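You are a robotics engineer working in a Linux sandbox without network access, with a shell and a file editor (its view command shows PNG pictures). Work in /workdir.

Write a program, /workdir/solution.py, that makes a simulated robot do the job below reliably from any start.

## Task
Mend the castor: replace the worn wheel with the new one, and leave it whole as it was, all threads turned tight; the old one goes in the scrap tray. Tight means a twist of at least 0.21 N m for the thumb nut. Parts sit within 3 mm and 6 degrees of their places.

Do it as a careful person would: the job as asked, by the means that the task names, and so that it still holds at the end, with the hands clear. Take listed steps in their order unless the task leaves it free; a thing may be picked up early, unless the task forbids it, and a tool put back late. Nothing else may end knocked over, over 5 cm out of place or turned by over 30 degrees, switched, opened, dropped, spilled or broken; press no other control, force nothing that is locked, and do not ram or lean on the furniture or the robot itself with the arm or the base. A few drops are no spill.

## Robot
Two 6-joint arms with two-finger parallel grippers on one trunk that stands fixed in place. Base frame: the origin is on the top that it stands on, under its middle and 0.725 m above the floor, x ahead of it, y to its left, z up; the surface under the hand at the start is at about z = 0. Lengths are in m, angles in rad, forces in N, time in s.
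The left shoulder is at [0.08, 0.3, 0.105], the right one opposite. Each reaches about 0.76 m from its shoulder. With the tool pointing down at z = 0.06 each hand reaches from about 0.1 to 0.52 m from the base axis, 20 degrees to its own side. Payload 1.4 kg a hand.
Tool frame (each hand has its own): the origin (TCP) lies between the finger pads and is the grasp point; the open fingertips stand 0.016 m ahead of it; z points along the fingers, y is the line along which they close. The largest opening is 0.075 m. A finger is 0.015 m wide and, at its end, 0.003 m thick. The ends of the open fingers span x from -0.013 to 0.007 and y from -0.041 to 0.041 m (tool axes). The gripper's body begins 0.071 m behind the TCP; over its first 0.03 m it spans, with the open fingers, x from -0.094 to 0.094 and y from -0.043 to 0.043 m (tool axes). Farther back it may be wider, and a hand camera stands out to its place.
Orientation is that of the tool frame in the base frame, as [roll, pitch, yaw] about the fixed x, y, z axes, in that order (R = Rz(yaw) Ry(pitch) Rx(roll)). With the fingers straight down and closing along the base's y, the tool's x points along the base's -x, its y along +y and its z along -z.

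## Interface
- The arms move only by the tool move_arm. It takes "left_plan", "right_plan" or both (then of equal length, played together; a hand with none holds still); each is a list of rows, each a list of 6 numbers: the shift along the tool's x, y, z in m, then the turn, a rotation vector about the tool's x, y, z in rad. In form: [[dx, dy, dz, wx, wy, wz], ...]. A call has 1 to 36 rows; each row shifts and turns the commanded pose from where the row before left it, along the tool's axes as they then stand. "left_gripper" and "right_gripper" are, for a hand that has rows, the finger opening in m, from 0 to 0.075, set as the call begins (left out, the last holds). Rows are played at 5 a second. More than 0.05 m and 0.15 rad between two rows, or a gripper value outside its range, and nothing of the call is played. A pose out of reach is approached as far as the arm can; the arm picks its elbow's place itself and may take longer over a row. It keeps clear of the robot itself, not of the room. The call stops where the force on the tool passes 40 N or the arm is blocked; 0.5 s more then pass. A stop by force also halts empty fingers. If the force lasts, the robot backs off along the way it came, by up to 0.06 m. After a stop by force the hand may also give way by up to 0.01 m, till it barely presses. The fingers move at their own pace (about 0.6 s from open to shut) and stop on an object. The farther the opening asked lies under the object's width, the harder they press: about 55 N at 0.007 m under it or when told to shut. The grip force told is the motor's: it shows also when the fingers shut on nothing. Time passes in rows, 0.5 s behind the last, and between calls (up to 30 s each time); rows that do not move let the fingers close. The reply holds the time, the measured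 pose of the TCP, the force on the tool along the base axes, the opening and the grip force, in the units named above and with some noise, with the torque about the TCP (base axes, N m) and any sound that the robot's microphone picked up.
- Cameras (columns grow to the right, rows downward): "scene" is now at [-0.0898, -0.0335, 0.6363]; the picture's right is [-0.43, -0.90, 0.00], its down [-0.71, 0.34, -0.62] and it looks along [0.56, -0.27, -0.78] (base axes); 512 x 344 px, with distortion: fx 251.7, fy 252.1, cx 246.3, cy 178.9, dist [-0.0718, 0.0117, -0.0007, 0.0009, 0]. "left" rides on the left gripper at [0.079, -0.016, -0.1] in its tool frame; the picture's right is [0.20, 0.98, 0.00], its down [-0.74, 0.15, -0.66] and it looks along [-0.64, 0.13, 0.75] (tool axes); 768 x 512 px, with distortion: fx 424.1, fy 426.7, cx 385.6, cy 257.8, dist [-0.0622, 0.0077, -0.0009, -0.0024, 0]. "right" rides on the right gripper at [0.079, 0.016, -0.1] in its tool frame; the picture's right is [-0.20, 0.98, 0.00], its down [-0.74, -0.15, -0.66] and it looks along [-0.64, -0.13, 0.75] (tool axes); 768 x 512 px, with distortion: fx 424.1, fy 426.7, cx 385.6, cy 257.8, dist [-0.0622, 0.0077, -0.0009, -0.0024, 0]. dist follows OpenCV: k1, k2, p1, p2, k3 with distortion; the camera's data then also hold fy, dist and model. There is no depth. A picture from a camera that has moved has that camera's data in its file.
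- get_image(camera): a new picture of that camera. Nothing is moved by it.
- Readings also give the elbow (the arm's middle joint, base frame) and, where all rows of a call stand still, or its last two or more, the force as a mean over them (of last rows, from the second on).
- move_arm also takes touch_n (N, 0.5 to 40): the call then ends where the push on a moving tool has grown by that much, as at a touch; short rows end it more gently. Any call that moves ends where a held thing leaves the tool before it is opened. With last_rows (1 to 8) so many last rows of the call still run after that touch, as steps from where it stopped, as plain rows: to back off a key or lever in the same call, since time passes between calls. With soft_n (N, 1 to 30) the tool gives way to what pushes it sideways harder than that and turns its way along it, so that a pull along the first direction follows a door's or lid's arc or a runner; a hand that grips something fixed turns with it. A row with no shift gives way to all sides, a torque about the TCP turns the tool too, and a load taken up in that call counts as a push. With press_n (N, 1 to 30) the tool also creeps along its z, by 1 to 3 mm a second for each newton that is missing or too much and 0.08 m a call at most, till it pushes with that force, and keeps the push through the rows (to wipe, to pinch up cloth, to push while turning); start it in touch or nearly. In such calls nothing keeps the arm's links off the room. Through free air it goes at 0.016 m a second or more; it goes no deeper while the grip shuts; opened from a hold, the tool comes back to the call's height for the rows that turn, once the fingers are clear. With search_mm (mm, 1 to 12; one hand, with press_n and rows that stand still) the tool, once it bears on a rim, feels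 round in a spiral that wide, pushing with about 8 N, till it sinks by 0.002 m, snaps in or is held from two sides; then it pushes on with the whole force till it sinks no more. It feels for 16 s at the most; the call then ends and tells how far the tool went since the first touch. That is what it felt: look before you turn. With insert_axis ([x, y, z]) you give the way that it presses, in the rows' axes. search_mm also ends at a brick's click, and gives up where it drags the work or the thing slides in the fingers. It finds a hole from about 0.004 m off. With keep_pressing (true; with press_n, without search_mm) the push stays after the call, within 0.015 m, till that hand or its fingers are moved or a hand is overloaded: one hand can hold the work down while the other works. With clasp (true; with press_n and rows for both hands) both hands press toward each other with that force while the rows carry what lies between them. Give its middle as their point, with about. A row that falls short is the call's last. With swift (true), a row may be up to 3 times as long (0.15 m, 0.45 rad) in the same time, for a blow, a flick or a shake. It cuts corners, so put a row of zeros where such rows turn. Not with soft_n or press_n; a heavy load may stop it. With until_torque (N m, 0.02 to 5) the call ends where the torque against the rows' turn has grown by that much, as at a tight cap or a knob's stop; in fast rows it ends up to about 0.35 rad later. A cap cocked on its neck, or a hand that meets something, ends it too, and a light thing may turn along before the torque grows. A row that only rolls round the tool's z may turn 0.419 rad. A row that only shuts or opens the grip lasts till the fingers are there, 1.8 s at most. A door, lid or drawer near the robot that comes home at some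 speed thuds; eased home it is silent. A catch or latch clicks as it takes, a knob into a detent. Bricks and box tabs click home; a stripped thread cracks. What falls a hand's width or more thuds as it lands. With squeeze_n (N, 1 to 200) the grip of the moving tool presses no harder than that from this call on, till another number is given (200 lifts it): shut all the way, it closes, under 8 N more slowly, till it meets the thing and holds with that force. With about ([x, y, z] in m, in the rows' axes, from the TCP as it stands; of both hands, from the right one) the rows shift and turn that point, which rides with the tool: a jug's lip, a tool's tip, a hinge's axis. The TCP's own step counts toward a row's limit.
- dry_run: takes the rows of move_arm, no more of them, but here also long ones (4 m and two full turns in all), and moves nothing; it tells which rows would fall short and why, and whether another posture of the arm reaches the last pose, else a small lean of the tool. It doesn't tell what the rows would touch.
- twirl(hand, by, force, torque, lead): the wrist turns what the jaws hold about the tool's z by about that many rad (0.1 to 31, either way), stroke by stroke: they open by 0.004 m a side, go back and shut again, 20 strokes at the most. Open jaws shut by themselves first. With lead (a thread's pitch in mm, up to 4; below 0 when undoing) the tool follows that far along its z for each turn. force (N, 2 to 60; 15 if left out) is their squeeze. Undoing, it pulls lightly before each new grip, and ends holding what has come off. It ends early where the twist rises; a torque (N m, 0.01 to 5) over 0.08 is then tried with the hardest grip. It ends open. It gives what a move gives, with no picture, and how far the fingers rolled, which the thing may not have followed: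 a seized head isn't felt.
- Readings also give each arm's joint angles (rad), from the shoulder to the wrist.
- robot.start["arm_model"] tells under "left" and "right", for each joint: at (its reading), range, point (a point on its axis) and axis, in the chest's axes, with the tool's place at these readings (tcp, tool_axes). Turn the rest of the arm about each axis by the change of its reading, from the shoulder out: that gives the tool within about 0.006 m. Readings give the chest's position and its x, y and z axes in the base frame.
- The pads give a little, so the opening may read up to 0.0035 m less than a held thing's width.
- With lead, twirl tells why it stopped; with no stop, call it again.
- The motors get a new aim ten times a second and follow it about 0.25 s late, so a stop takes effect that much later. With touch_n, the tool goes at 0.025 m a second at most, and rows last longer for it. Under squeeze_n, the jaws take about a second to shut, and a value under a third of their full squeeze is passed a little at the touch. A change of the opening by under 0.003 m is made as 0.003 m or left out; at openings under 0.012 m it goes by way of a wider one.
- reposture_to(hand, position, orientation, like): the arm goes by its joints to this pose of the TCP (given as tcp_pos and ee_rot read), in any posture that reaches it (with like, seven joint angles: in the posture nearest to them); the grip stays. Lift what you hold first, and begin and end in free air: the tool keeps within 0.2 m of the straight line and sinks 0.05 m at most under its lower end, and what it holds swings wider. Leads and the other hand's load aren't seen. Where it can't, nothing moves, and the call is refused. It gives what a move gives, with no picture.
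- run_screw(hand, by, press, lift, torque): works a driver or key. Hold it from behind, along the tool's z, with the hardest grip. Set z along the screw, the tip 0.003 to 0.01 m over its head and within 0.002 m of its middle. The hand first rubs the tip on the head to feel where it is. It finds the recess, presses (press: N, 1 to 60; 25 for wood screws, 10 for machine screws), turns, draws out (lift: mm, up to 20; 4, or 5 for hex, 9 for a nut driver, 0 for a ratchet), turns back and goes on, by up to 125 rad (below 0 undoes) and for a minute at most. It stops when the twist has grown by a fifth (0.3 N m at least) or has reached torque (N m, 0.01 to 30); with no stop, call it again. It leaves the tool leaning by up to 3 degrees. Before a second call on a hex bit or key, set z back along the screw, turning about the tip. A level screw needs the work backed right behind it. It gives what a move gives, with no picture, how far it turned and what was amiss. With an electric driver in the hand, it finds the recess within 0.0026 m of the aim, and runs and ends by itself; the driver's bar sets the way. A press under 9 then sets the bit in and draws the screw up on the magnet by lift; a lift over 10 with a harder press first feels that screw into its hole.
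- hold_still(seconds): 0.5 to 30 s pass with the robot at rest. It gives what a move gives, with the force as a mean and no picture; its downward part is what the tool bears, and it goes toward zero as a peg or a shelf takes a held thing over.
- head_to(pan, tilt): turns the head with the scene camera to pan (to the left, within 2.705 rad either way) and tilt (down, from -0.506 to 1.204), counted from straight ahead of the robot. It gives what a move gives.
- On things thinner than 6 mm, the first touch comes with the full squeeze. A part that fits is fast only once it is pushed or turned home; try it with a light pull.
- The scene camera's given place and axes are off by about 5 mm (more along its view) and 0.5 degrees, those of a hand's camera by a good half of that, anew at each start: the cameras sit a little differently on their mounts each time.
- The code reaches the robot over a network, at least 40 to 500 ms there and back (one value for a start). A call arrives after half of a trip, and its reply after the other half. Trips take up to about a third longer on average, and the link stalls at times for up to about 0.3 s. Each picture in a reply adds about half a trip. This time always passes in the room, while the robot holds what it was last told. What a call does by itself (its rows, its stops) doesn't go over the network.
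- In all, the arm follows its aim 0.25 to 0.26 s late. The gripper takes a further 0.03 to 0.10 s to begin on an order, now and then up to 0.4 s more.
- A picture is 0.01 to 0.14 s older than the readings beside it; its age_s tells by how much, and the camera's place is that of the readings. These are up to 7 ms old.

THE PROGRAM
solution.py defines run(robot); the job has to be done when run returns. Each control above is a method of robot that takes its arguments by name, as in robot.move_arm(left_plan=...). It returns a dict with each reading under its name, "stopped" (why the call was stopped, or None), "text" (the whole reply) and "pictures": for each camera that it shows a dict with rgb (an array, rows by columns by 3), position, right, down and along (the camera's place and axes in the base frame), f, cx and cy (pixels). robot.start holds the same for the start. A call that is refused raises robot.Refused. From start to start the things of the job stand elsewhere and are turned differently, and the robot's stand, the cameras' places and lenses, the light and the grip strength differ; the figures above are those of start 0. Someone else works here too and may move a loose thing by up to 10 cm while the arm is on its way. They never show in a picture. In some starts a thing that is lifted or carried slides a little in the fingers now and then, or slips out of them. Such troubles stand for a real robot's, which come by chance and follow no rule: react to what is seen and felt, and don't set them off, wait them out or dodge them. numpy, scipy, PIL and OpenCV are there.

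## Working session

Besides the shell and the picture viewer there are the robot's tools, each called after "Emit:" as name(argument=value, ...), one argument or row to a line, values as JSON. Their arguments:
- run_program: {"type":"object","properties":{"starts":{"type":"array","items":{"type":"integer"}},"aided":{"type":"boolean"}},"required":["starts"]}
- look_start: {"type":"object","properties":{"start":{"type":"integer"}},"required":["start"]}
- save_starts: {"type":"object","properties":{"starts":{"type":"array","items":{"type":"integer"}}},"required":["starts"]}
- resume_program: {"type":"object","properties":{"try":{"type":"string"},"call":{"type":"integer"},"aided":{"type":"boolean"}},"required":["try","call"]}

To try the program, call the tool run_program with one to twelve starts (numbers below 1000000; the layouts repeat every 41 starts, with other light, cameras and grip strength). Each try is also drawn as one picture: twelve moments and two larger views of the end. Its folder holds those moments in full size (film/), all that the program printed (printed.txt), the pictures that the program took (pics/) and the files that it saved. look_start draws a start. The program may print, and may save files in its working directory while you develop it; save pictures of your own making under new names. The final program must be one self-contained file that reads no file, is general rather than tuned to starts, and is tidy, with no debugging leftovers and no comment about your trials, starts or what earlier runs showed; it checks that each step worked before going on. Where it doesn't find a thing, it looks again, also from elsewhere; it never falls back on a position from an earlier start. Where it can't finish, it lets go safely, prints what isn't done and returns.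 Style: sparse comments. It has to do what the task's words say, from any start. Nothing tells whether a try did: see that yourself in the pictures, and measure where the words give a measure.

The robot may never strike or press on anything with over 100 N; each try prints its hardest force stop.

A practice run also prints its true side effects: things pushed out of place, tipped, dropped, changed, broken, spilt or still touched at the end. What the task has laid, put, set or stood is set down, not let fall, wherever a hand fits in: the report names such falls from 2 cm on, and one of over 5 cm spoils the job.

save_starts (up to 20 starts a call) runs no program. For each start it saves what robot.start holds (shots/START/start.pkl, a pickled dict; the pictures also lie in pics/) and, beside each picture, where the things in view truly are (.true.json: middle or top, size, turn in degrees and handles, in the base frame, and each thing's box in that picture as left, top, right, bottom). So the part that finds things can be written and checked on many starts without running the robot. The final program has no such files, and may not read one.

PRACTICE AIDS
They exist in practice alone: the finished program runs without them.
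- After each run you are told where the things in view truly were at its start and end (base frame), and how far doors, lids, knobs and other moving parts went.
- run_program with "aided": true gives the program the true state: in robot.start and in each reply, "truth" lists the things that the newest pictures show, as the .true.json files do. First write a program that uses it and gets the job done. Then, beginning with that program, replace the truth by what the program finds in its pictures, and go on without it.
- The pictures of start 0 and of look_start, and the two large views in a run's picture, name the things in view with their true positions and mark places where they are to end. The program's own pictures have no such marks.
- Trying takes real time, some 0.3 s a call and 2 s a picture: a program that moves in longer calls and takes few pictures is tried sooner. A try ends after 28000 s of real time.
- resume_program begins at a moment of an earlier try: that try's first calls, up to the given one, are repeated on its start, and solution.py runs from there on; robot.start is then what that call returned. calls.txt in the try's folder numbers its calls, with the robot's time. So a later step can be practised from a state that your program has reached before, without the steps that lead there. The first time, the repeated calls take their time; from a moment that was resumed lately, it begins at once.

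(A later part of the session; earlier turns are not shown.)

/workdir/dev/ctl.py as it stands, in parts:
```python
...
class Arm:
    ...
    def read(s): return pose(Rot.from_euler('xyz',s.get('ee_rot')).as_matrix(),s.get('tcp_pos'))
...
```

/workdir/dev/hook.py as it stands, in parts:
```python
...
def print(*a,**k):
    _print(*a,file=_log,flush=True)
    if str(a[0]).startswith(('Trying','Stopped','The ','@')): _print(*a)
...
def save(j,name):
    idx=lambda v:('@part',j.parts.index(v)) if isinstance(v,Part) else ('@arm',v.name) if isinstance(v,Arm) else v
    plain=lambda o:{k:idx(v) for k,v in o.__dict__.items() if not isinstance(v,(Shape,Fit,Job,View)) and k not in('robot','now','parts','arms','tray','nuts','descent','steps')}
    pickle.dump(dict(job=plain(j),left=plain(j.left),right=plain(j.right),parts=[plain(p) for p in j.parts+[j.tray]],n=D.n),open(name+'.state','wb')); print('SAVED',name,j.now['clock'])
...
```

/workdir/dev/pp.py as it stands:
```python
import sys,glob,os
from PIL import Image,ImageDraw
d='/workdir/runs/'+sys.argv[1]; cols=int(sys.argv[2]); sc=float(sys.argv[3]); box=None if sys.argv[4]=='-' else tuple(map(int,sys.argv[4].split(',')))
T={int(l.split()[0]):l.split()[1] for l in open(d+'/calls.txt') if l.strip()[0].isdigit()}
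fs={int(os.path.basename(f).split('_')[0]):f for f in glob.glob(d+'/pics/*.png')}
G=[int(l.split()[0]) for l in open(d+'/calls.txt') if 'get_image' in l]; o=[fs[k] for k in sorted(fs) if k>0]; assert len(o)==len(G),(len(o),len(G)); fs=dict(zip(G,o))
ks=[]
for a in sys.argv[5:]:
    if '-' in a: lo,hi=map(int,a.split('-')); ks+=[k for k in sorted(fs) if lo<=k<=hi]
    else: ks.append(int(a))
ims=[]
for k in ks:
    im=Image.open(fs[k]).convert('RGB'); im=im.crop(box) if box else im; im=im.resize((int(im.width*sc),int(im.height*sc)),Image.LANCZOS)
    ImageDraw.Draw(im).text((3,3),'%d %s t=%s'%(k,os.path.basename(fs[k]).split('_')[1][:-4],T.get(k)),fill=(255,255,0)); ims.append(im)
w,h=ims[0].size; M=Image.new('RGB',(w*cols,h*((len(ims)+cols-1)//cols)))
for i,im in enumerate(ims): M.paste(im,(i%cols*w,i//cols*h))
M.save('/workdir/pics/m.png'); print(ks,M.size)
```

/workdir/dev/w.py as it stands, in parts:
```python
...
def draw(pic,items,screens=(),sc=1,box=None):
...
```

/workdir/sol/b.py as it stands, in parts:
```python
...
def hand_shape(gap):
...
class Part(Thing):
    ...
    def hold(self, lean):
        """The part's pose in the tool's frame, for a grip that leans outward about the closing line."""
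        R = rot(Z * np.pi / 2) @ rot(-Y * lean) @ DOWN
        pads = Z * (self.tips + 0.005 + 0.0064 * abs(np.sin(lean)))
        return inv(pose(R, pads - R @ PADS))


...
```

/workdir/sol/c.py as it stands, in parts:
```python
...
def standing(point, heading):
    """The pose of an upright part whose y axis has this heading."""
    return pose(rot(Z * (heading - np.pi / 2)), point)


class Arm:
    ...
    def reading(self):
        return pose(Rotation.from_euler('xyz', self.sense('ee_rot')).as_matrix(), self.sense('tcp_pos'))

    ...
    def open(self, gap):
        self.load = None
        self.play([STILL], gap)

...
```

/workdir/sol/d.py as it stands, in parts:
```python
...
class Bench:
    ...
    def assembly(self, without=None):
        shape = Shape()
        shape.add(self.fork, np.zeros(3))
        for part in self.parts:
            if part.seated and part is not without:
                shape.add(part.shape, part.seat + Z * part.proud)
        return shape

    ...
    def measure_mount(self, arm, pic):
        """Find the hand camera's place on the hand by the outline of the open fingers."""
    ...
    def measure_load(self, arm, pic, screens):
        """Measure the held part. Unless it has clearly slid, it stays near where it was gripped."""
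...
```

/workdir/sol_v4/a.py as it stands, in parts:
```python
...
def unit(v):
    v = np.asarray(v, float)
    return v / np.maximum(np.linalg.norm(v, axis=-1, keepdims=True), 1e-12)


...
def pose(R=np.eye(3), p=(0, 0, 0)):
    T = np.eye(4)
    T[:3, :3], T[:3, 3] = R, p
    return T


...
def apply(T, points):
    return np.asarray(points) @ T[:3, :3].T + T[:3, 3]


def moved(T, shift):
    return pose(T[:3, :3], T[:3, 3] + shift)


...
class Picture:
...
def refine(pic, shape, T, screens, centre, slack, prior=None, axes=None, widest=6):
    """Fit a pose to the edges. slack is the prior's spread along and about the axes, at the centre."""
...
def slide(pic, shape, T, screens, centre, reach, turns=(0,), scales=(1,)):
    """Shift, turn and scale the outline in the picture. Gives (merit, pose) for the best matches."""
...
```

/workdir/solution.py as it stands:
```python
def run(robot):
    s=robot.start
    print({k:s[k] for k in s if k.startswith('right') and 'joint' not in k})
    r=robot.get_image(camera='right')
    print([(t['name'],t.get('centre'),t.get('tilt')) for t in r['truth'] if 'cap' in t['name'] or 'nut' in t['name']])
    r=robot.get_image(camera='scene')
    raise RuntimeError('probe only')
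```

Emit:
resume_program(
  try="039_start125",
  call=746,
  aided=true,
)

```text
start 125: the program crashed; ended at 1177 s after 2 calls; force stops 0; side effects: castor cap is still touched; picture: runs/040_start125/film.png
truly, at the start (base frame, m): new wheel middle [0.262, 0.04, 0.031], turned 178.0 degrees; side plate middle [0.3, -0.159, 0.099], turned -90.0 degrees; thumb nut middle [0.3, -0.203, 0.111], turned -90.0 degrees; thumb nut middle [0.3, -0.115, 0.111], turned -90.0 degrees; yellow axle cap middle [0.3, -0.115, 0.126], turned -90.0 degrees; worn wheel middle [0.3, -0.115, 0.059], turned -90.0 degrees; castor fork in its holder middle [0.3, -0.178, 0.068], turned -90.0 degrees; scrap tray middle [0.31, -0.45, 0.023], turned -90.0 degrees; repair board middle [0.32, -0.115, 0.005], turned -90.0 degrees; yut throwing stick middle [0.43, 0.582, 0.046], turned -90.0 degrees; yut throwing stick middle [0.43, 0.614, 0.046], turned -90.0 degrees; castor leaflet middle [0.563, 0.008, 0.133], turned -92.0 degrees; game tray middle [0.43, 0.63, 0.05], turned -180.0 degrees; yut throwing stick middle [0.43, 0.646, 0.046], turned -90.0 degrees; new year envelope middle [0.65, 0.65, 0.036], its own corners [[0.597, 0.564, 0.035], [0.687, 0.556, 0.035], [0.703, 0.736, 0.035], [0.613, 0.744, 0.035]], 100% lying open
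truly, at the end (base frame, m): new wheel middle [0.3, -0.116, 0.059], turned 148.0 degrees; side plate middle [0.299, -0.16, 0.099], turned -90.0 degrees; thumb nut middle [0.3, -0.204, 0.111], turned 36.0 degrees; thumb nut middle [0.3, -0.116, 0.111], turned 39.0 degrees; yellow axle cap middle [0.294, -0.12, 0.134], turned -90.0 degrees; worn wheel middle [0.309, -0.451, 0.035], turned -154.0 degrees; castor fork in its holder middle [0.3, -0.178, 0.068], turned -90.0 degrees; repair board middle [0.32, -0.115, 0.005], turned -90.0 degrees; castor leaflet middle [0.563, 0.008, 0.133], turned -92.0 degrees; yut throwing stick middle [0.43, 0.582, 0.046], turned -90.0 degrees; scrap tray middle [0.31, -0.45, 0.023], turned -90.0 degrees; yut throwing stick middle [0.43, 0.614, 0.046], turned -90.0 degrees; game tray middle [0.43, 0.63, 0.05], turned -180.0 degrees; yut throwing stick middle [0.43, 0.646, 0.046], turned -90.0 degrees; yut throwing stick middle [0.43, 0.678, 0.046], turned -90.0 degrees
truly, parts that move: ginger sweet carton back flap turns from 0 (shut) to 108 (open) degrees: 106 at the start, 106 to 106 on the way, 106 at the end; ginger sweet carton left flap turns from 0 (shut) to 108 (open) degrees: 100 at the start, 100 to 100 on the way, 100 at the end
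{'right_tcp_pos': [0.2934, -0.1131, 0.1414], 'right_ee_rot': [3.086, 0.049, -2.534], 'right_wrist_force': [1.2, -0.1, 12.3], 'right_ft_torque': [-0.01, -0.07, -0.01], 'right_finger_gap': 0.017, 'right_grasp_force': 22.6, 'right_elbow': [0.1229, -0.253, 0.3621]}
[('thumb nut', [0.3, -0.204, 0.111], 0), ('thumb nut', [0.3, -0.116, 0.111], 0), ('yellow axle cap', [0.294, -0.12, 0.134], 6)]
Traceback (most recent call last):
  File "solution.py", line 7, in run
    raise RuntimeError('probe only')
RuntimeError: probe only
```

Emit:
resume_program(
  try="039_start125",
  call=761,
  aided=true,
)

```text
start 125: the program crashed; ended at 1190 s after 2 calls; force stops 0; side effects: castor nut1 is still touched; castor cap is still touched; picture: runs/041_start125/film.png
truly, at the start (base frame, m): new wheel middle [0.262, 0.04, 0.031], turned 178.0 degrees; side plate middle [0.3, -0.159, 0.099], turned -90.0 degrees; thumb nut middle [0.3, -0.203, 0.111], turned -90.0 degrees; thumb nut middle [0.3, -0.115, 0.111], turned -90.0 degrees; yellow axle cap middle [0.3, -0.115, 0.126], turned -90.0 degrees; worn wheel middle [0.3, -0.115, 0.059], turned -90.0 degrees; castor fork in its holder middle [0.3, -0.178, 0.068], turned -90.0 degrees; scrap tray middle [0.31, -0.45, 0.023], turned -90.0 degrees; repair board middle [0.32, -0.115, 0.005], turned -90.0 degrees; yut throwing stick middle [0.43, 0.582, 0.046], turned -90.0 degrees; yut throwing stick middle [0.43, 0.614, 0.046], turned -90.0 degrees; castor leaflet middle [0.563, 0.008, 0.133], turned -92.0 degrees; game tray middle [0.43, 0.63, 0.05], turned -180.0 degrees; yut throwing stick middle [0.43, 0.646, 0.046], turned -90.0 degrees; new year envelope middle [0.65, 0.65, 0.036], its own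 corners [[0.597, 0.564, 0.035], [0.687, 0.556, 0.035], [0.703, 0.736, 0.035], [0.613, 0.744, 0.035]], 100% lying open
truly, at the end (base frame, m): new wheel middle [0.3, -0.116, 0.059], turned 148.0 degrees; side plate middle [0.299, -0.16, 0.099], turned -90.0 degrees; thumb nut middle [0.3, -0.204, 0.111], turned 36.0 degrees; thumb nut middle [0.3, -0.116, 0.11], turned 39.0 degrees; yellow axle cap middle [0.289, -0.125, 0.126], turned -83.0 degrees; worn wheel middle [0.309, -0.451, 0.035], turned -154.0 degrees; castor fork in its holder middle [0.3, -0.178, 0.068], turned -90.0 degrees; repair board middle [0.32, -0.115, 0.005], turned -90.0 degrees; castor leaflet middle [0.563, 0.008, 0.133], turned -92.0 degrees; yut throwing stick middle [0.43, 0.582, 0.046], turned -90.0 degrees; scrap tray middle [0.31, -0.45, 0.023], turned -90.0 degrees; yut throwing stick middle [0.43, 0.614, 0.046], turned -90.0 degrees; game tray middle [0.43, 0.63, 0.05], turned -180.0 degrees; yut throwing stick middle [0.43, 0.646, 0.046], turned -90.0 degrees; yut throwing stick middle [0.43, 0.678, 0.046], turned -90.0 degrees
{'right_tcp_pos': [0.2871, -0.1185, 0.1268], 'right_ee_rot': [3.088, 0.031, -2.536], 'right_wrist_force': [1.6, 0.4, 32.1], 'right_ft_torque': [-0.08, -0.1, 0.05], 'right_finger_gap': 0.017, 'right_grasp_force': 22.0, 'right_elbow': [0.1199, -0.256, 0.3631]}
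[('thumb nut', [0.3, -0.204, 0.111], 0), ('thumb nut', [0.3, -0.116, 0.11], 0), ('yellow axle cap', [0.289, -0.125, 0.126], 25)]
Traceback (most recent call last):
  File "solution.py", line 7, in run
    raise RuntimeError('probe only')
RuntimeError: probe only
```

Emit:
resume_program(
  try="039_start125",
  call=735,
  aided=true,
)

```text
start 125: the program crashed; ended at 1167 s after 2 calls; force stops 0; side effects: castor cap is still touched; picture: runs/042_start125/film.png
truly, at the start (base frame, m): new wheel middle [0.262, 0.04, 0.031], turned 178.0 degrees; side plate middle [0.3, -0.159, 0.099], turned -90.0 degrees; thumb nut middle [0.3, -0.203, 0.111], turned -90.0 degrees; thumb nut middle [0.3, -0.115, 0.111], turned -90.0 degrees; yellow axle cap middle [0.3, -0.115, 0.126], turned -90.0 degrees; worn wheel middle [0.3, -0.115, 0.059], turned -90.0 degrees; castor fork in its holder middle [0.3, -0.178, 0.068], turned -90.0 degrees; scrap tray middle [0.31, -0.45, 0.023], turned -90.0 degrees; repair board middle [0.32, -0.115, 0.005], turned -90.0 degrees; yut throwing stick middle [0.43, 0.582, 0.046], turned -90.0 degrees; yut throwing stick middle [0.43, 0.614, 0.046], turned -90.0 degrees; castor leaflet middle [0.563, 0.008, 0.133], turned -92.0 degrees; game tray middle [0.43, 0.63, 0.05], turned -180.0 degrees; yut throwing stick middle [0.43, 0.646, 0.046], turned -90.0 degrees; new year envelope middle [0.65, 0.65, 0.036], its own corners [[0.597, 0.564, 0.035], [0.687, 0.556, 0.035], [0.703, 0.736, 0.035], [0.613, 0.744, 0.035]], 100% lying open
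truly, at the end (base frame, m): new wheel middle [0.3, -0.116, 0.059], turned 148.0 degrees; side plate middle [0.299, -0.16, 0.099], turned -90.0 degrees; thumb nut middle [0.3, -0.203, 0.111], turned 36.0 degrees; thumb nut middle [0.3, -0.115, 0.111], turned 39.0 degrees; yellow axle cap middle [0.295, -0.119, 0.145], turned -92.0 degrees; worn wheel middle [0.309, -0.451, 0.035], turned -154.0 degrees; castor fork in its holder middle [0.3, -0.178, 0.068], turned -90.0 degrees; repair board middle [0.32, -0.115, 0.005], turned -90.0 degrees; castor leaflet middle [0.563, 0.008, 0.133], turned -92.0 degrees; yut throwing stick middle [0.43, 0.582, 0.046], turned -90.0 degrees; scrap tray middle [0.31, -0.45, 0.023], turned -90.0 degrees; yut throwing stick middle [0.43, 0.614, 0.046], turned -90.0 degrees; game tray middle [0.43, 0.63, 0.05], turned -180.0 degrees; yut throwing stick middle [0.43, 0.646, 0.046], turned -90.0 degrees; yut throwing stick middle [0.43, 0.678, 0.046], turned -90.0 degrees
truly, parts that move: ginger sweet carton back flap turns from 0 (shut) to 108 (open) degrees: 106 at the start, 106 to 106 on the way, 106 at the end; ginger sweet carton left flap turns from 0 (shut) to 108 (open) degrees: 100 at the start, 100 to 100 on the way, 100 at the end
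{'right_tcp_pos': [0.2946, -0.1125, 0.1542], 'right_ee_rot': [3.086, 0.049, -2.534], 'right_wrist_force': [1.7, 0.9, 1.4], 'right_ft_torque': [0.03, 0.06, -0.02], 'right_finger_gap': 0.017, 'right_grasp_force': 22.7, 'right_elbow': [0.126, -0.2508, 0.362]}
[('thumb nut', [0.3, -0.203, 0.111], 0), ('thumb nut', [0.3, -0.115, 0.111], 0), ('yellow axle cap', [0.295, -0.119, 0.145], 1)]
Traceback (most recent call last):
  File "solution.py", line 7, in run
    raise RuntimeError('probe only')
RuntimeError: probe only
```

Emit:
resume_program(
  try="039_start125",
  call=739,
  aided=true,
)

```text
start 125: the program crashed; ended at 1171 s after 2 calls; force stops 0; side effects: castor cap is still touched; picture: runs/043_start125/film.png
truly, at the start (base frame, m): new wheel middle [0.262, 0.04, 0.031], turned 178.0 degrees; side plate middle [0.3, -0.159, 0.099], turned -90.0 degrees; thumb nut middle [0.3, -0.203, 0.111], turned -90.0 degrees; thumb nut middle [0.3, -0.115, 0.111], turned -90.0 degrees; yellow axle cap middle [0.3, -0.115, 0.126], turned -90.0 degrees; worn wheel middle [0.3, -0.115, 0.059], turned -90.0 degrees; castor fork in its holder middle [0.3, -0.178, 0.068], turned -90.0 degrees; scrap tray middle [0.31, -0.45, 0.023], turned -90.0 degrees; repair board middle [0.32, -0.115, 0.005], turned -90.0 degrees; yut throwing stick middle [0.43, 0.582, 0.046], turned -90.0 degrees; yut throwing stick middle [0.43, 0.614, 0.046], turned -90.0 degrees; castor leaflet middle [0.563, 0.008, 0.133], turned -92.0 degrees; game tray middle [0.43, 0.63, 0.05], turned -180.0 degrees; yut throwing stick middle [0.43, 0.646, 0.046], turned -90.0 degrees; new year envelope middle [0.65, 0.65, 0.036], its own corners [[0.597, 0.564, 0.035],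 [0.687, 0.556, 0.035], [0.703, 0.736, 0.035], [0.613, 0.744, 0.035]], 100% lying open
truly, at the end (base frame, m): new wheel middle [0.3, -0.116, 0.059], turned 148.0 degrees; side plate middle [0.299, -0.16, 0.099], turned -90.0 degrees; thumb nut middle [0.3, -0.203, 0.111], turned 36.0 degrees; thumb nut middle [0.3, -0.115, 0.111], turned 39.0 degrees; yellow axle cap middle [0.296, -0.118, 0.138], turned -92.0 degrees; worn wheel middle [0.309, -0.451, 0.035], turned -154.0 degrees; castor fork in its holder middle [0.3, -0.178, 0.068], turned -90.0 degrees; repair board middle [0.32, -0.115, 0.005], turned -90.0 degrees; castor leaflet middle [0.563, 0.008, 0.133], turned -92.0 degrees; yut throwing stick middle [0.43, 0.582, 0.046], turned -90.0 degrees; scrap tray middle [0.31, -0.45, 0.023], turned -90.0 degrees; yut throwing stick middle [0.43, 0.614, 0.046], turned -90.0 degrees; game tray middle [0.43, 0.63, 0.05], turned -180.0 degrees; yut throwing stick middle [0.43, 0.646, 0.046], turned -90.0 degrees; yut throwing stick middle [0.43, 0.678, 0.046], turned -90.0 degrees
{'right_tcp_pos': [0.2958, -0.1121, 0.1473], 'right_ee_rot': [3.086, 0.049, -2.536], 'right_wrist_force': [2.4, 1.5, 1.1], 'right_ft_torque': [-0.01, 0.05, -0.05], 'right_finger_gap': 0.017, 'right_grasp_force': 22.6, 'right_elbow': [0.1259, -0.251, 0.3621]}
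[('thumb nut', [0.3, -0.203, 0.111], 0), ('thumb nut', [0.3, -0.115, 0.111], 0), ('yellow axle cap', [0.296, -0.118, 0.138], 1)]
Traceback (most recent call last):
  File "solution.py", line 7, in run
    raise RuntimeError('probe only')
RuntimeError: probe only
```

```bash
cd /workdir && cp solution_039.py solution.py
```

```text
(no output)
```

Emit:
save_starts(
  starts=[125],
)

```text
shots/125: start.pkl, pics/000_scene.true.json, pics/000_right.true.json, pics/000_left.true.json
```

```bash
cd /workdir && cat dev/w.py | head -60
```

```text
# w.py run cols scale [box x0,y0,x1,y1|-] draw(0/1) idx...
import pickle,glob,sys
exec(''.join(open('/workdir/sol/%s.py'%k).read() for k in 'abcde'))
class R: start=pickle.load(open('/workdir/shots/0/start.pkl','rb')); Refused=KeyError
J=Job(R); BY={p.name:p for p in J.parts}
def draw(pic,items,screens=(),sc=1,box=None):
    im=cv2.resize(pic.rgb[:,:,::-1],None,fx=sc,fy=sc,interpolation=cv2.INTER_CUBIC if sc>=1 else cv2.INTER_AREA)
    for k,(sh,T) in enumerate(items):
        i=visible(pic,sh,T,[o for o in screens if o[0] is not sh]); P=sh.seen(T)[0][i]
        for u in (pic.project(P)+.5)*sc-.5: cv2.circle(im,tuple(np.round(u*8).astype(int)),6,[(0,255,255),(255,0,255),(255,255,0),(0,255,0)][min(k,3)],-1,cv2.LINE_AA,3)
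    if pic.size[0]>600: im=im[::-1,::-1]
    else: im=cv2.copyMakeBorder(im,0,int(512*sc)-im.shape[0]+1,0,int(768*sc)-im.shape[1]+1,0)[:round(512*sc),:round(768*sc)]
    if box: im=im[int(box[1]*sc):int(box[3]*sc),int(box[0]*sc):int(box[2]*sc)]
    return im.copy()
def rundir(r):
    r=str(r).split('_'); return sorted(glob.glob('/workdir/runs/%03d_start%s'%(int(r[0]),r[1] if len(r)>1 else '*')))[0]
def dump(run,k):
    d=pickle.load(open('%s/p%03d.pkl'%(rundir(run),int(k)),'rb')); pic=Picture(d['pic']); scr=[]
    for n,(s,T) in d['parts'].items(): BY[n].seated=s; BY[n].pose=T
    if d.get('M') is not None: scr=[(hand_shape(d['gap']),d['M'],.0015)]
    if d['load']: scr.append((BY[d['load'][0]].shape,d['M']@d['load'][1],.002))
    for n,v in d.get('seats',{}).items(): BY[n].seat=v
    J.tray.pose=d.get('tray'); J.castor=d['castor']; return d,pic,scr
if __name__=='__main__':
    run,cols,sc=sys.argv[1],int(sys.argv[2]),float(sys.argv[3]); box=None if sys.argv[4]=='-' else list(map(int,sys.argv[4].split(','))); ims=[]
    for k in sys.argv[6:]:
        d,pic,scr=dump(*(k.split(':') if ':' in k else (run,k))); items=[]
        if int(sys.argv[5]):
            items=[(J.assembly(),d['T']@d['castor'])]+[s[:2] for s in scr[1:]]+[(p.shape,d['T']@p.pose) for p in J.parts+[J.tray] if not p.seated and p.pose is not None and not(d['load'] and d['load'][0]==p.name)]
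        im=draw(pic,items,scr,sc,box); cv2.putText(im,k,(3,16),0,.6,(0,255,255),2); ims.append(im)
    while len(ims)%cols: ims.append(ims[0]*0)
    cv2.imwrite('/workdir/pics/m.png',np.vstack([np.hstack(ims[k:k+cols]) for k in range(0,len(ims),cols)]))
```

```bash
cd /workdir && cat > dev/cl.py <<'E'
# offline access to a clean run's pictures
import pickle,glob,sys,os,json
from PIL import Image
sys.argv=sys.argv
exec(open('/workdir/dev/w.py').read().split("if __name__")[0])
np.set_printoptions(suppress=True,linewidth=200,precision=2)
def pics(run):
    d='/workdir/runs/'+run; G=[int(l.split()[0]) for l in open(d+'/calls.txt') if 'get_image' in l]
    fs={int(os.path.basename(f).split('_')[0]):f for f in glob.glob(d+'/pics/*.png')}
    return dict(zip(G,[fs[k] for k in sorted(fs) if k>0]))
def load(f): return Picture(dict(json.load(open(f[:-4]+'.json')),rgb=np.array(Image.open(f).convert('RGB'))))
E
cat > dev/t28.py <<'E'
exec(open('/workdir/dev/cl.py').read())
class R: start=pickle.load(open('/workdir/shots/125/start.pkl','rb')); Refused=KeyError
j=Job(R); a=j.right; p0=Picture(R.start['pictures']['right']); told=inv(p0.pose)@a.reading(); print(j.measure_mount(a,p0)); M=a.mount
P=pics('039_start125'); C=standing(np.array([.2997,-.1155,0]),np.pi/2)
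j.castor=C; j.worn.seated=False; j.new.seated=True; j.cap.seated=False
ims=[]
for k in (723,728,735):
    pic=load(P[k]); hand=hand_shape(.017); scr=[(hand,M,.0006)]
    o=j.cap.hold(0); T=M@o; best=[]
    for dz in np.arange(-.012,.0121,.003):
        S=moved(T,unit(apply(T,j.cap.middle))*dz)
        for _,S2 in slide(pic,j.cap.shape,S,scr,j.cap.middle,20)[:1]:
            f=refine(pic,j.cap.shape,S2,scr,j.cap.middle,[.01,.01,.01,.03,.01,.01],widest=2.5); best.append(f)
    best.sort(key=lambda f:-f.hits)
    print(k,'nominal',o[:3,3]*1e3,[((inv(M)@f.pose)[:3,3]*1e3,round(f.hits,1),round(f.score,2)) for f in best[:5]])
    f=best[0]; items=[(j.cap.shape,f.pose)]; scr=[(hand,M,.0015),(j.cap.shape,f.pose,.002)]
    if k>723:
        T=M@inv(pic.pose@told)@C; sh=j.assembly(); c=(0,-.04,.08)
        fits=[refine(pic,sh,S,scr,c,[.01]*3+[.1]*3) for _,S in slide(pic,sh,T,scr,c,110,np.arange(-8,9,2)*DEG,(.93,1,1.07))]
        for g in fits: print('   castor',round(g.hits),round(g.score,2),'cap in C',(inv(g.pose)@f.pose)[:3,3]*1e3,'tcp in C',(inv(g.pose)@M)[:3,3]*1e3)
        g=max(fits,key=lambda g:g.hits); items.append((sh,g.pose))
    ims.append(draw(pic,items,scr[:1],2.2,(280,250,480,512)))
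cv2.imwrite('/workdir/pics/m.png',np.hstack(ims))
E
python3 dev/t28.py
```

```text
True
723 nominal [-0.5  0.  17. ] [(array([ 2.47, -0.31, 17.62]), np.float64(24.4), np.float64(0.93)), (array([ 2.5 , -0.3 , 17.57]), np.float64(24.3), np.float64(0.92)), (array([ 2.42, -0.31, 17.64]), np.float64(24.1), np.float64(0.91)), (array([ 2.47, -0.31, 17.58]), np.float64(24.1), np.float64(0.91)), (array([ 2.46, -0.3 , 17.58]), np.float64(24.0), np.float64(0.91))]
728 nominal [-0.5  0.  17. ] [(array([ 3.  , -0.13, 17.24]), np.float64(23.2), np.float64(0.88)), (array([ 2.92, -0.16, 17.41]), np.float64(23.2), np.float64(0.88)), (array([ 2.97, -0.15, 17.33]), np.float64(23.2), np.float64(0.88)), (array([ 2.95, -0.15, 17.37]), np.float64(23.1), np.float64(0.88)), (array([ 3.01, -0.13, 17.23]), np.float64(23.1), np.float64(0.87))]
   castor 420 0.66 cap in C [ -5.4   -2.51 150.1 ] tcp in C [ -3.52  -0.97 167.43]
   castor 267 0.38 cap in C [-10.5    1.32 162.31] tcp in C [ -8.3    3.08 179.57]
   castor 280 0.47 cap in C [ -5.33  -2.81 149.78] tcp in C [ -3.61  -1.16 167.11]
735 nominal [-0.5  0.  17. ] [(array([ 4.37,  0.34, 14.56]), np.float64(22.6), np.float64(0.68)), (array([ 4.36,  0.33, 14.56]), np.float64(21.4), np.float64(0.68)), (array([ 2.67, -0.19, 17.95]), np.float64(20.7), np.float64(0.78)), (array([ 2.7 , -0.18, 17.9 ]), np.float64(20.7), np.float64(0.78)), (array([ 2.71, -0.18, 17.88]), np.float64(20.7), np.float64(0.78))]
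   castor 411 0.66 cap in C [ -5.79  -3.67 140.05] tcp in C [ -2.38  -1.55 154.72]
   castor 250 0.37 cap in C [-11.15   0.41 151.46] tcp in C [ -7.48   2.73 166.03]
   castor 275 0.47 cap in C [ -5.77  -3.98 139.72] tcp in C [ -2.58  -1.64 154.4 ]
```

View /workdir/pics/m.png

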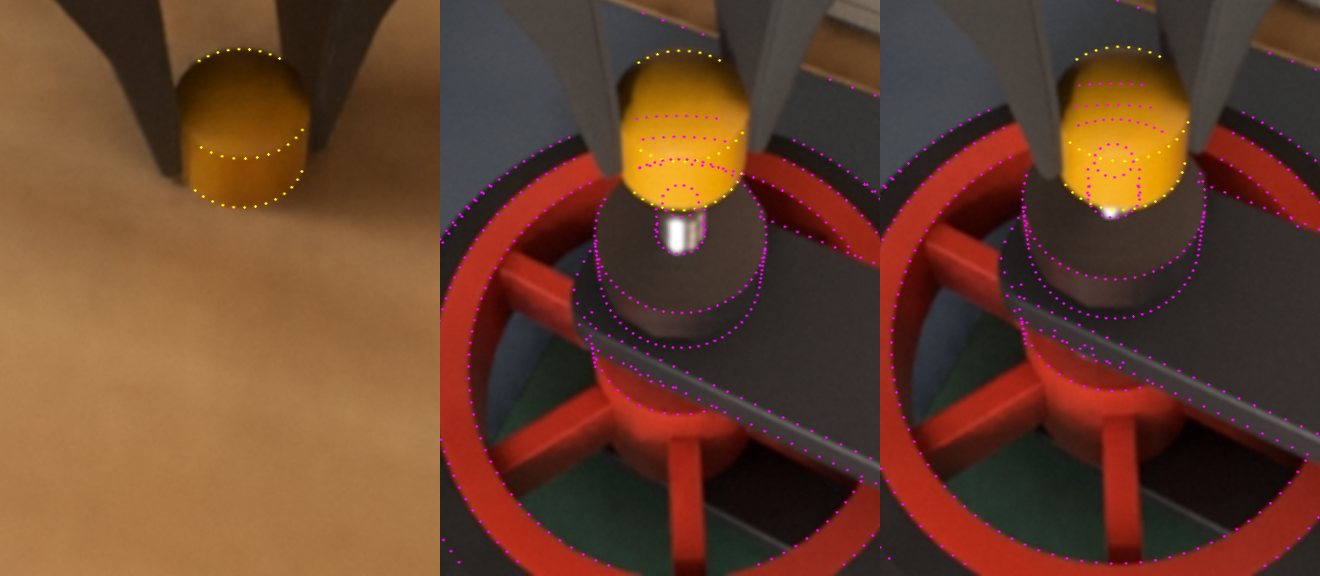

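```bash
cd /workdir && cat > dev/t28.py <<'E'
exec(open('/workdir/dev/cl.py').read())
class R: start=pickle.load(open('/workdir/shots/125/start.pkl','rb')); Refused=KeyError
j=Job(R); a=j.right; p0=Picture(R.start['pictures']['right']); told=inv(p0.pose)@a.reading(); print(j.measure_mount(a,p0)); M=a.mount
P=pics('039_start125'); C=standing(np.array([.2997,-.1155,0]),np.pi/2)
j.castor=C; j.worn.seated=False; j.new.seated=True; j.cap.seated=False
ims=[]; o=j.cap.hold(0); o[:3,3]=[.0026,-.0002,.0177]; W=load(P[723]).pose@told@o
for k in (714,716,720,723):
    pic=load(P[k]); hand=hand_shape(.017 if k==723 else .034); scr=[(hand,M,.0006)]; H=pic.pose@told
    T=M@inv(H)@W; best=[]; print(k,'tcp',H[:3,3]*1e3,'expected',(inv(M)@T)[:3,3]*1e3)
    for dz in np.arange(-.012,.0121,.002):
        S=moved(T,unit(apply(T,j.cap.middle))*dz)
        for _,S2 in slide(pic,j.cap.shape,S,scr,j.cap.middle,20)[:2]:
            f=refine(pic,j.cap.shape,S2,scr,j.cap.middle,[.02,.02,.003,.03,.03,.01],widest=2.5); best.append(f)
    best.sort(key=lambda f:-f.merit); u=[]
    for f in best:
        if all(np.linalg.norm((f.pose-g.pose)[:3,3])>.001 for g in u): u.append(f)
    for f in u[:6]: print('     ',(inv(M)@f.pose)[:3,3]*1e3,round(f.hits,1),round(f.score,2))
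    ims.append(draw(pic,[(j.cap.shape,f.pose) for f in u[:2]],scr[:1],3,(310,290,420,420)))
cv2.imwrite('/workdir/pics/m.png',np.hstack(ims))
for g in ([2.6,17.7],[-.5,17],[-.5,20],[-2,22]):
    part=j.cap; a.load=part; part.gripped=o.copy(); part.gripped[[0,2],3]=np.array(g)/1e3; out=[]
    for k in (723,728,735):
        j.measure_load(a,load(P[k]),[(hand,M,.0006)]); out+=[part.offset[:3,3]*1e3,round(part.fit.hits,1)]
    print(g,*out)
E
python3 dev/t28.py
```

```text
True
714 tcp [ 145.75 -132.28   41.43] expected [ 5.01  3.64 43.6 ]
      [-0.96  0.21 42.99] 39.0 0.85
      [-1.4   0.06 43.97] 38.1 0.83
      [-0.54  0.32 42.06] 37.8 0.82
      [ 5.99  1.93 32.43] 16.1 0.35
      [ 5.28  2.14 33.51] 15.9 0.35
716 tcp [ 146.06 -131.67   20.37] expected [ 3.29  4.45 22.62]
      [-2.21  0.78 22.78] 36.5 0.79
      [-3.89  0.24 25.01] 30.8 0.67
      [ 2.15  2.24 17.03] 19.0 0.41
      [ 4.6   3.1  13.76] 17.7 0.38
      [ 6.65  2.99 11.44] 16.7 0.36
      [ 6.97  3.82 10.66] 16.1 0.35
720 tcp [ 146.05 -131.35   15.61] expected [ 3.29  4.84 17.78]
      [-1.72  1.21 17.65] 37.7 0.81
      [-1.08  1.28 16.84] 33.5 0.73
      [-5.24  0.47 21.94] 25.6 0.55
      [4.46 3.08 9.86] 18.9 0.41
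      [8.43 4.2  5.08] 16.1 0.35
      [5.96 1.99 8.2 ] 12.9 0.28
723 tcp [ 142.13 -134.     15.47] expected [ 2.6 -0.2 17.7]
      [ 2.48 -0.31 17.39] 24.3 0.89
      [ 5.5   0.74 13.44] 17.8 0.52
      [ 7.76  1.59 10.44] 16.7 0.44
      [-3.19 -1.74 28.07] 14.1 0.52
      [-1.88 -1.28 25.52] 11.8 0.46
      [ 8.66 -0.17  9.07] 15.2 0.35
[2.6, 17.7] [ 2.39 -0.29 17.52] 23.4 [ 2.7  -0.19 17.64] 22.5 [ 2.7  -0.16 17.75] 20.1
[-0.5, 17] [-0.16 -0.18 21.12] 10.1 [ 0.12 -0.06 21.26] 11.1 [ 0.15 -0.04 21.26] 13.2
[-0.5, 20] [-0.22  0.06 20.16] 7.1 [-0.33 -0.02 21.83] 10.7 [-0.28 -0.03 21.81] 12.7
[-2, 22] [-1.9   0.04 22.06] 6.1 [-1.96  0.02 24.03] 8.1 [-1.85  0.06 24.04] 9.8
```

View /workdir/pics/m.png

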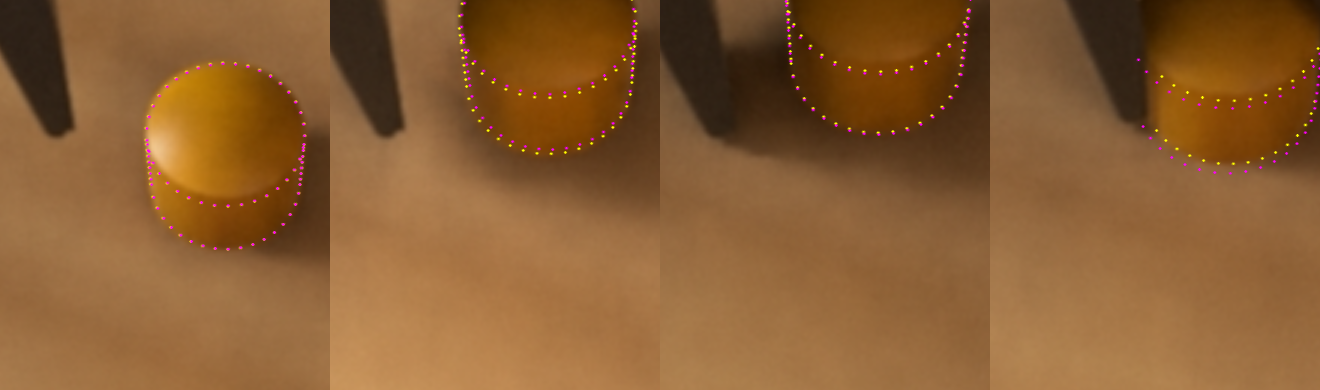

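```bash
cd /workdir && for s in 130 128; do awk '$4=="get_image"{printf "%s:%d ",$1,$2}' runs/039_start$s/calls.txt; echo; echo; done
```

```text
8:11 11:39 14:44 17:49 20:54 25:63 28:68 31:72 34:77 39:86 41:89 44:92 49:102 63:117 67:124 69:126 122:246 124:248 127:252 132:262 146:278 150:285 152:288 161:304 163:306 165:308 217:429 219:431 222:435 227:443 240:457 244:464 246:466 249:470 254:480 267:495 271:504 273:507 276:510 281:521 296:537 302:546 305:554 307:557 310:560 315:574 334:594 340:606 342:610 345:614 348:620 353:630 355:633 359:638 365:644 397:680 401:688 403:691 406:694 409:700 414:707 421:714 446:742 450:749 457:775 459:778 463:782 466:788 471:796 478:803 500:826 506:838 508:841 511:845 514:850 519:858 524:862 537:877 539:878 541:881 594:1030 598:1036 600:1039 603:1043 606:1048 611:1056 617:1062 632:1078 634:1079 636:1082 689:1227 693:1234 695:1237 698:1241 701:1246 706:1254 712:1260 777:1330 782:1337 784:1340 

8:10 11:36 14:40 17:45 20:49 25:57 28:62 31:66 34:71 39:79 41:81 44:84 49:93 62:105 66:112 68:114 121:227 123:229 126:232 131:241 144:255 150:264 152:266 204:381 206:383 209:387 214:394 227:407 233:418 235:420 239:424 244:433 256:445 260:453 262:455 265:458 270:468 284:482 290:490 293:497 295:499 298:502 303:515 323:534 329:543 331:547 333:550 336:555 341:563 343:565 347:569 353:574 400:621 440:660 475:699 487:712 489:715 491:718 493:721 496:726 501:733 503:735 507:739 513:745 570:800 574:806 576:809 579:812 582:817 587:823 593:828 618:852 622:858 624:861 628:865 631:870 636:877 642:883 663:903 669:914 671:917 673:919 676:924 681:931 687:936 700:948 702:950 704:952 759:1093 761:1095 763:1097 776:1115 782:1124 784:1127 787:1130 790:1136 795:1142 801:1147 816:1161 818:1163 820:1165 873:1307 877:1313 879:1316 882:1319 885:1324 890:1331 896:1336 913:1352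 919:1359 921:1362 
```

```bash
cd /workdir && python3 dev/pp.py 039_start130 4 0.6 120,0,650,400 146-165 && cp pics/m.png pics/m1.png && python3 dev/pp.py 039_start128 4 0.6 120,0,650,400 687-763 && python3 -c "
from PIL import Image
a,b=Image.open('/workdir/pics/m1.png'),Image.open('/workdir/pics/m.png'); M=Image.new('RGB',(a.width,a.height+b.height)); M.paste(a,(0,0)); M.paste(b,(0,a.height)); M.save('/workdir/pics/m.png')"; sed -n 146,166p runs/039_start130/calls.txt | awk '{printf "%s:%s:%s ",$1,$2,substr($4,1,1)}'; echo; sed -n 700,760p runs/039_start128/calls.txt | awk '{printf "%s:%s:%s ",$1,$2,substr($4,1,1)}'
```

```text
[146, 150, 152, 161, 163, 165] (1272, 480)
[687, 700, 702, 704, 759, 761, 763] (1272, 480)
146:278.5:g 147:281.4:m 148:284.6:m 149:285.6:m 150:285.9:g 151:288.0:m 152:288.2:g 153:289.6:m 154:292.1:m 155:294.4:m 156:295.6:m 157:298.1:m 158:299.4:m 159:303.0:m 160:304.0:m 161:304.3:g 162:305.8:m 163:306.1:g 164:308.1:m 165:308.3:g 166:309.8:m 
700:948.9:g 701:950.1:m 702:950.5:g 703:952.3:m 704:952.5:g 705:953.8:m 706:955.7:m 707:957.5:m 708:963.7:m 709:964.7:m 710:967.4:m 711:969.1:m 712:975.3:m 713:976.3:m 714:979.0:m 715:980.7:m 716:986.8:m 717:988.3:m 718:991.0:m 719:992.7:m 720:998.8:m 721:1000.3:m 722:1003.0:m 723:1004.6:m 724:1010.9:m 725:1012.3:m 726:1015.2:m 727:1016.9:m 728:1023.0:m 729:1024.0:m 730:1026.7:m 731:1028.4:m 732:1034.6:m 733:1036.0:m 734:1038.7:m 735:1040.4:m 736:1047.1:m 737:1048.6:m 738:1051.3:m 739:1052.9:m 740:1059.1:m 741:1060.2:m 742:1062.8:m 743:1064.5:m 744:1070.6:m 745:1072.1:m 746:1074.8:m 747:1076.5:m 748:1080.5:m 749:1081.9:m 750:1083.0:m 751:1084.2:m 752:1085.3:m 753:1086.3:m 754:1087.4:m 755:1089.6:m 756:1090.7:m 757:1092.6:m 758:1093.5:m 759:1093.6:g 760:1095.0:m 
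```

View /workdir/pics/m.png

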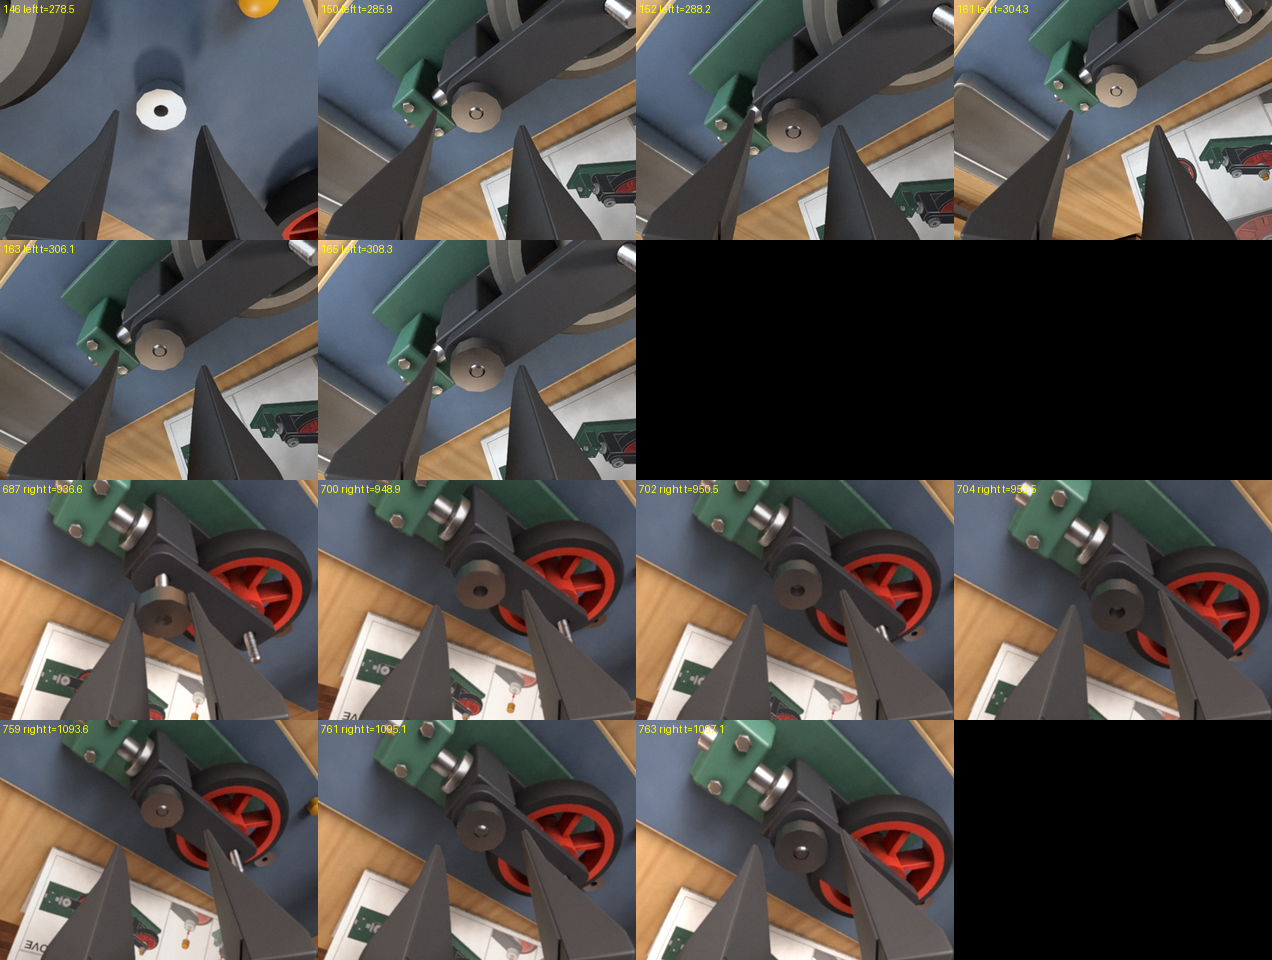

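```bash
cd /workdir && awk '$4=="get_image"{printf "%s:%d ",$1,$2}' runs/039_start120/calls.txt; echo; grep -l "slipped" runs/*/printed.txt | while read f; do echo $f $(grep slipped $f | head -3); done
```

```text
8:12 11:30 14:36 17:42 20:48 24:54 27:60 30:66 33:72 36:79 38:82 41:86 46:96 58:112 62:119 64:122 116:252 118:254 122:260 127:270 140:286 144:293 146:296 198:425 200:428 203:433 208:441 222:460 226:467 228:470 231:474 236:485 248:501 252:511 254:514 258:520 263:532 276:549 280:558 283:566 285:568 289:574 294:588 314:614 320:626 325:641 327:645 329:649 332:656 337:667 339:670 343:675 348:682 379:722 385:738 387:742 389:745 392:751 397:759 403:766 431:800 435:808 437:811 440:816 443:822 448:831 455:839 476:866 480:873 482:876 485:880 488:886 493:894 500:902 512:919 514:921 516:924 568:1077 572:1084 574:1087 577:1091 580:1097 585:1105 592:1113 608:1134 610:1136 612:1139 665:1296 669:1303 671:1306 675:1311 678:1317 685:1329 688:1333 691:1339 693:1342 695:1345 698:1351 703:1359 710:1368 728:1391 732:1398 734:1401 
runs/025_start1/printed.txt Trying again: the axle nut slipped out of the fingers.
runs/025_start6/printed.txt Trying again: the worn wheel slipped out of the fingers.
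runs/027_start1/printed.txt Trying again: the new wheel slipped out of the fingers.
runs/032_start65/printed.txt Trying again: the rear nut slipped out of the fingers.
runs/032_start99/printed.txt Trying again: the cap slipped out of the fingers.
runs/039_start120/printed.txt Trying again: the cap slipped out of the fingers.
runs/039_start125/printed.txt Trying again: the new wheel slipped out of the fingers.
```

```bash
cd /workdir && python3 dev/pp.py 039_start120 4 0.42 - 675-698; sed -n 675,686p runs/039_start120/calls.txt | awk '{printf "%s:%s:%s ",$1,$2,substr($4,1,1)}'; for r in 025_start1 025_start6 027_start1 032_start65 032_start99; do f=runs/$r/log.txt; [ -f $f ] || f=runs/$r/printed.txt; echo "== $r"; grep -B3 -A2 -m1 slipped $f | cut -c1-150; done
```

```text
[675, 678, 685, 688, 691, 693, 695, 698] (1288, 430)
675:1311.8:g 676:1315.2:m 677:1316.6:m 678:1317.1:g 679:1319.7:m 680:1322.1:m 681:1323.5:m 682:1326.1:m 683:1327.9:m 684:1329.0:m 685:1329.5:g 686:1332.2:m == 025_start1
L16 l t246 sc 0.76/533 inn [ 0.   0.4 -0.5] 0.1 tcp [ -1.8   1.8 134.6]
  picked gap 27.3 off [ 0.4 -0.1 18.5]
L17 l t251 sc 0.77/481 inn [-0.1 -0.3  0. ] 0.0 tcp [ -1.    1.1 129.6] | axle nut 0.64/49 off [ 0.2  0.2 18.3] at [  0.2  -0.2 111.3] tilt [-0.3  0.4
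Trying again: the axle nut slipped out of the fingers.
RECOVER axle nut
SAVED r18 255.9
== 025_start6
L117 r t995 sc 0.70/93 inn [ 0.3 -0.5  0. ] 0.1 tcp [   0.4 -310.3   64.5] | worn wheel 0.76/319 off [-2.1 -0.2 48.5] at [   2.1 -299.5   17.2] tilt [
   ! None ['stops so far: 3, the hardest at 51 N']
  lift True -> [   0.6 -302.2   35.8] F [ 0.5  0.  -4.1]
Trying again: the worn wheel slipped out of the fingers.
RECOVER worn wheel
SAVED r118 1000.0
== 027_start1
  picked gap 34.8 off [ 7.8  0.7 48.3]
L46 l t651 sc 0.67/18 inn [0. 0. 0.] 0.0 tcp [-18.2 349.7  53.2] | new wheel 0.83/329 off [ 7.8  0.4 48.5] at [-19.7 353.5   4.2] tilt [ 1.5 -1.5]
  lift None -> [-19.4 352.6  23.8] F [-0.6  0.9 -4.1]
Trying again: the new wheel slipped out of the fingers.
RECOVER new wheel
SAVED r47 657.2
== 032_start65
L23 r t389 sc 0.74/582 inn [ 0.1 -0.2 -0.3] 0.1 tcp [ -2.3 -88.6 134.7]
  picked gap 28.7 off [ 0.3  0.5 17.6]
L24 r t393 sc 0.76/521 inn [-0.3  0.7  0.3] 0.1 tcp [ -0.4 -87.7 129.1] | rear nut 0.66/58 off [ 0.3  0.  17.7] at [ -0.6 -87.9 111.4] tilt [0.5 0.3]
Trying again: the rear nut slipped out of the fingers.
RECOVER rear nut
SAVED r25 395.9
== 032_start99
  picked gap 16.7 off [ 0.  -1.  17.7]
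L87 r t1114 sc 0.65/72 inn [-0.5 -0.2 -0.5] 0.2 tcp [-128.9  -81.6   16.8] | cap 0.91/21 off [ 0.4 -0.2 17.9] at [-130.   -78.8   -0.8] tilt [0.  0.1]
  lift None -> [-129.1  -79.7   18.5] F [ 0.7 -0.5 -2.2]
Trying again: the cap slipped out of the fingers.
RECOVER cap
SAVED r88 1118.2
```

View /workdir/pics/m.png

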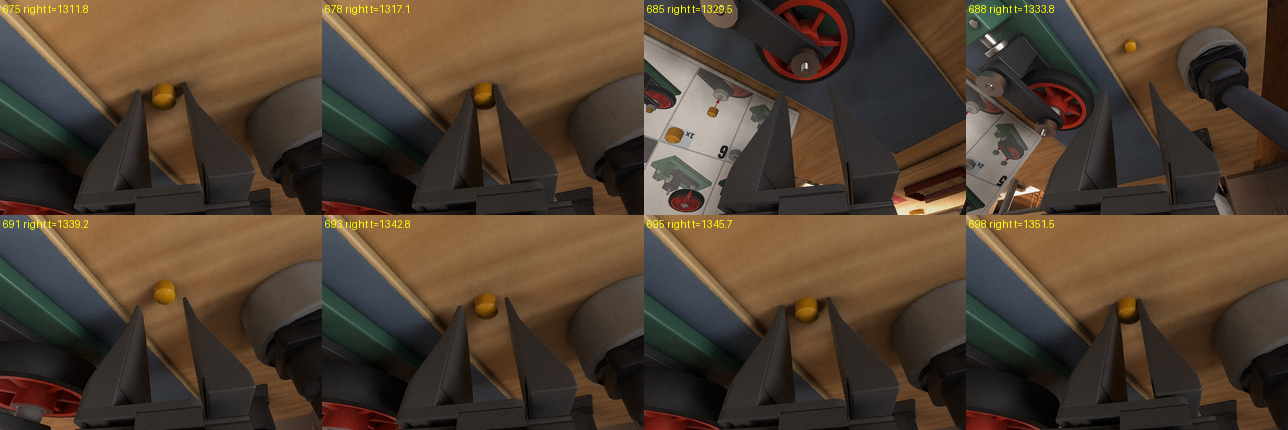

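```bash
cd /workdir && cat dev/slides.py; ls runs | awk -F_ '{print $1}' | uniq -c | tr '\n' ' '; ls runs/032_start65/*.pkl | wc -l; python3 - <<'E'
import pickle
d=pickle.load(open('/workdir/runs/032_start65/p024.pkl','rb')); print(d.keys()); print([t for t in d['truth'] if 'nut' in t['name']])
E
```

```text
import sys,re,glob,numpy as np
for d in sorted(glob.glob('/workdir/runs/%03d_*'%int(sys.argv[1]))):
    last=None
    for l in open(d+'/log.txt'):
        if 'picked gap' in l: last=None
        m=re.match(r'(L\d+).*\| (.*) ([\d.]+)/(\d+) off \[(.*?)\]',l)
        if m:
            o=np.array(m[5].split(),float)
            if last is not None and np.abs(o-last).max()>1.0: print(d.split('_')[-1],m[1],m[2],m[3],last,'->',o)
            last=o
      1 004       1 005       1 006       1 007       1 008       1 009       1 010       1 011       1 012       1 013       1 014       1 015       1 016       1 017       1 018       1 019       1 020       1 021       1 022       1 023       1 024       3 025       1 026       4 027       1 028      12 029       1 030       1 031      12 032       1 033       1 034       1 035       1 036       1 037       8 038      12 039       1 040       1 041       1 042       1 043 95
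dict_keys(['pic', 'cam', 'truth', 'M', 'T', 'castor', 'gap', 'load', 'parts', 'seats', 'tray'])
[{'name': 'thumb nut', 'centre': [0.3, -0.203, 0.118], 'size': [0.03, 0.03, 0.014], 'yaw': 60.0, 'tilt': 0, 'foot_top_z': [0.111, 0.125]}, {'name': 'thumb nut', 'centre': [0.155, -0.055, 0.007], 'size': [0.03, 0.03, 0.014], 'yaw': -102.0, 'tilt': 0, 'foot_top_z': [0.0, 0.014]}]
```

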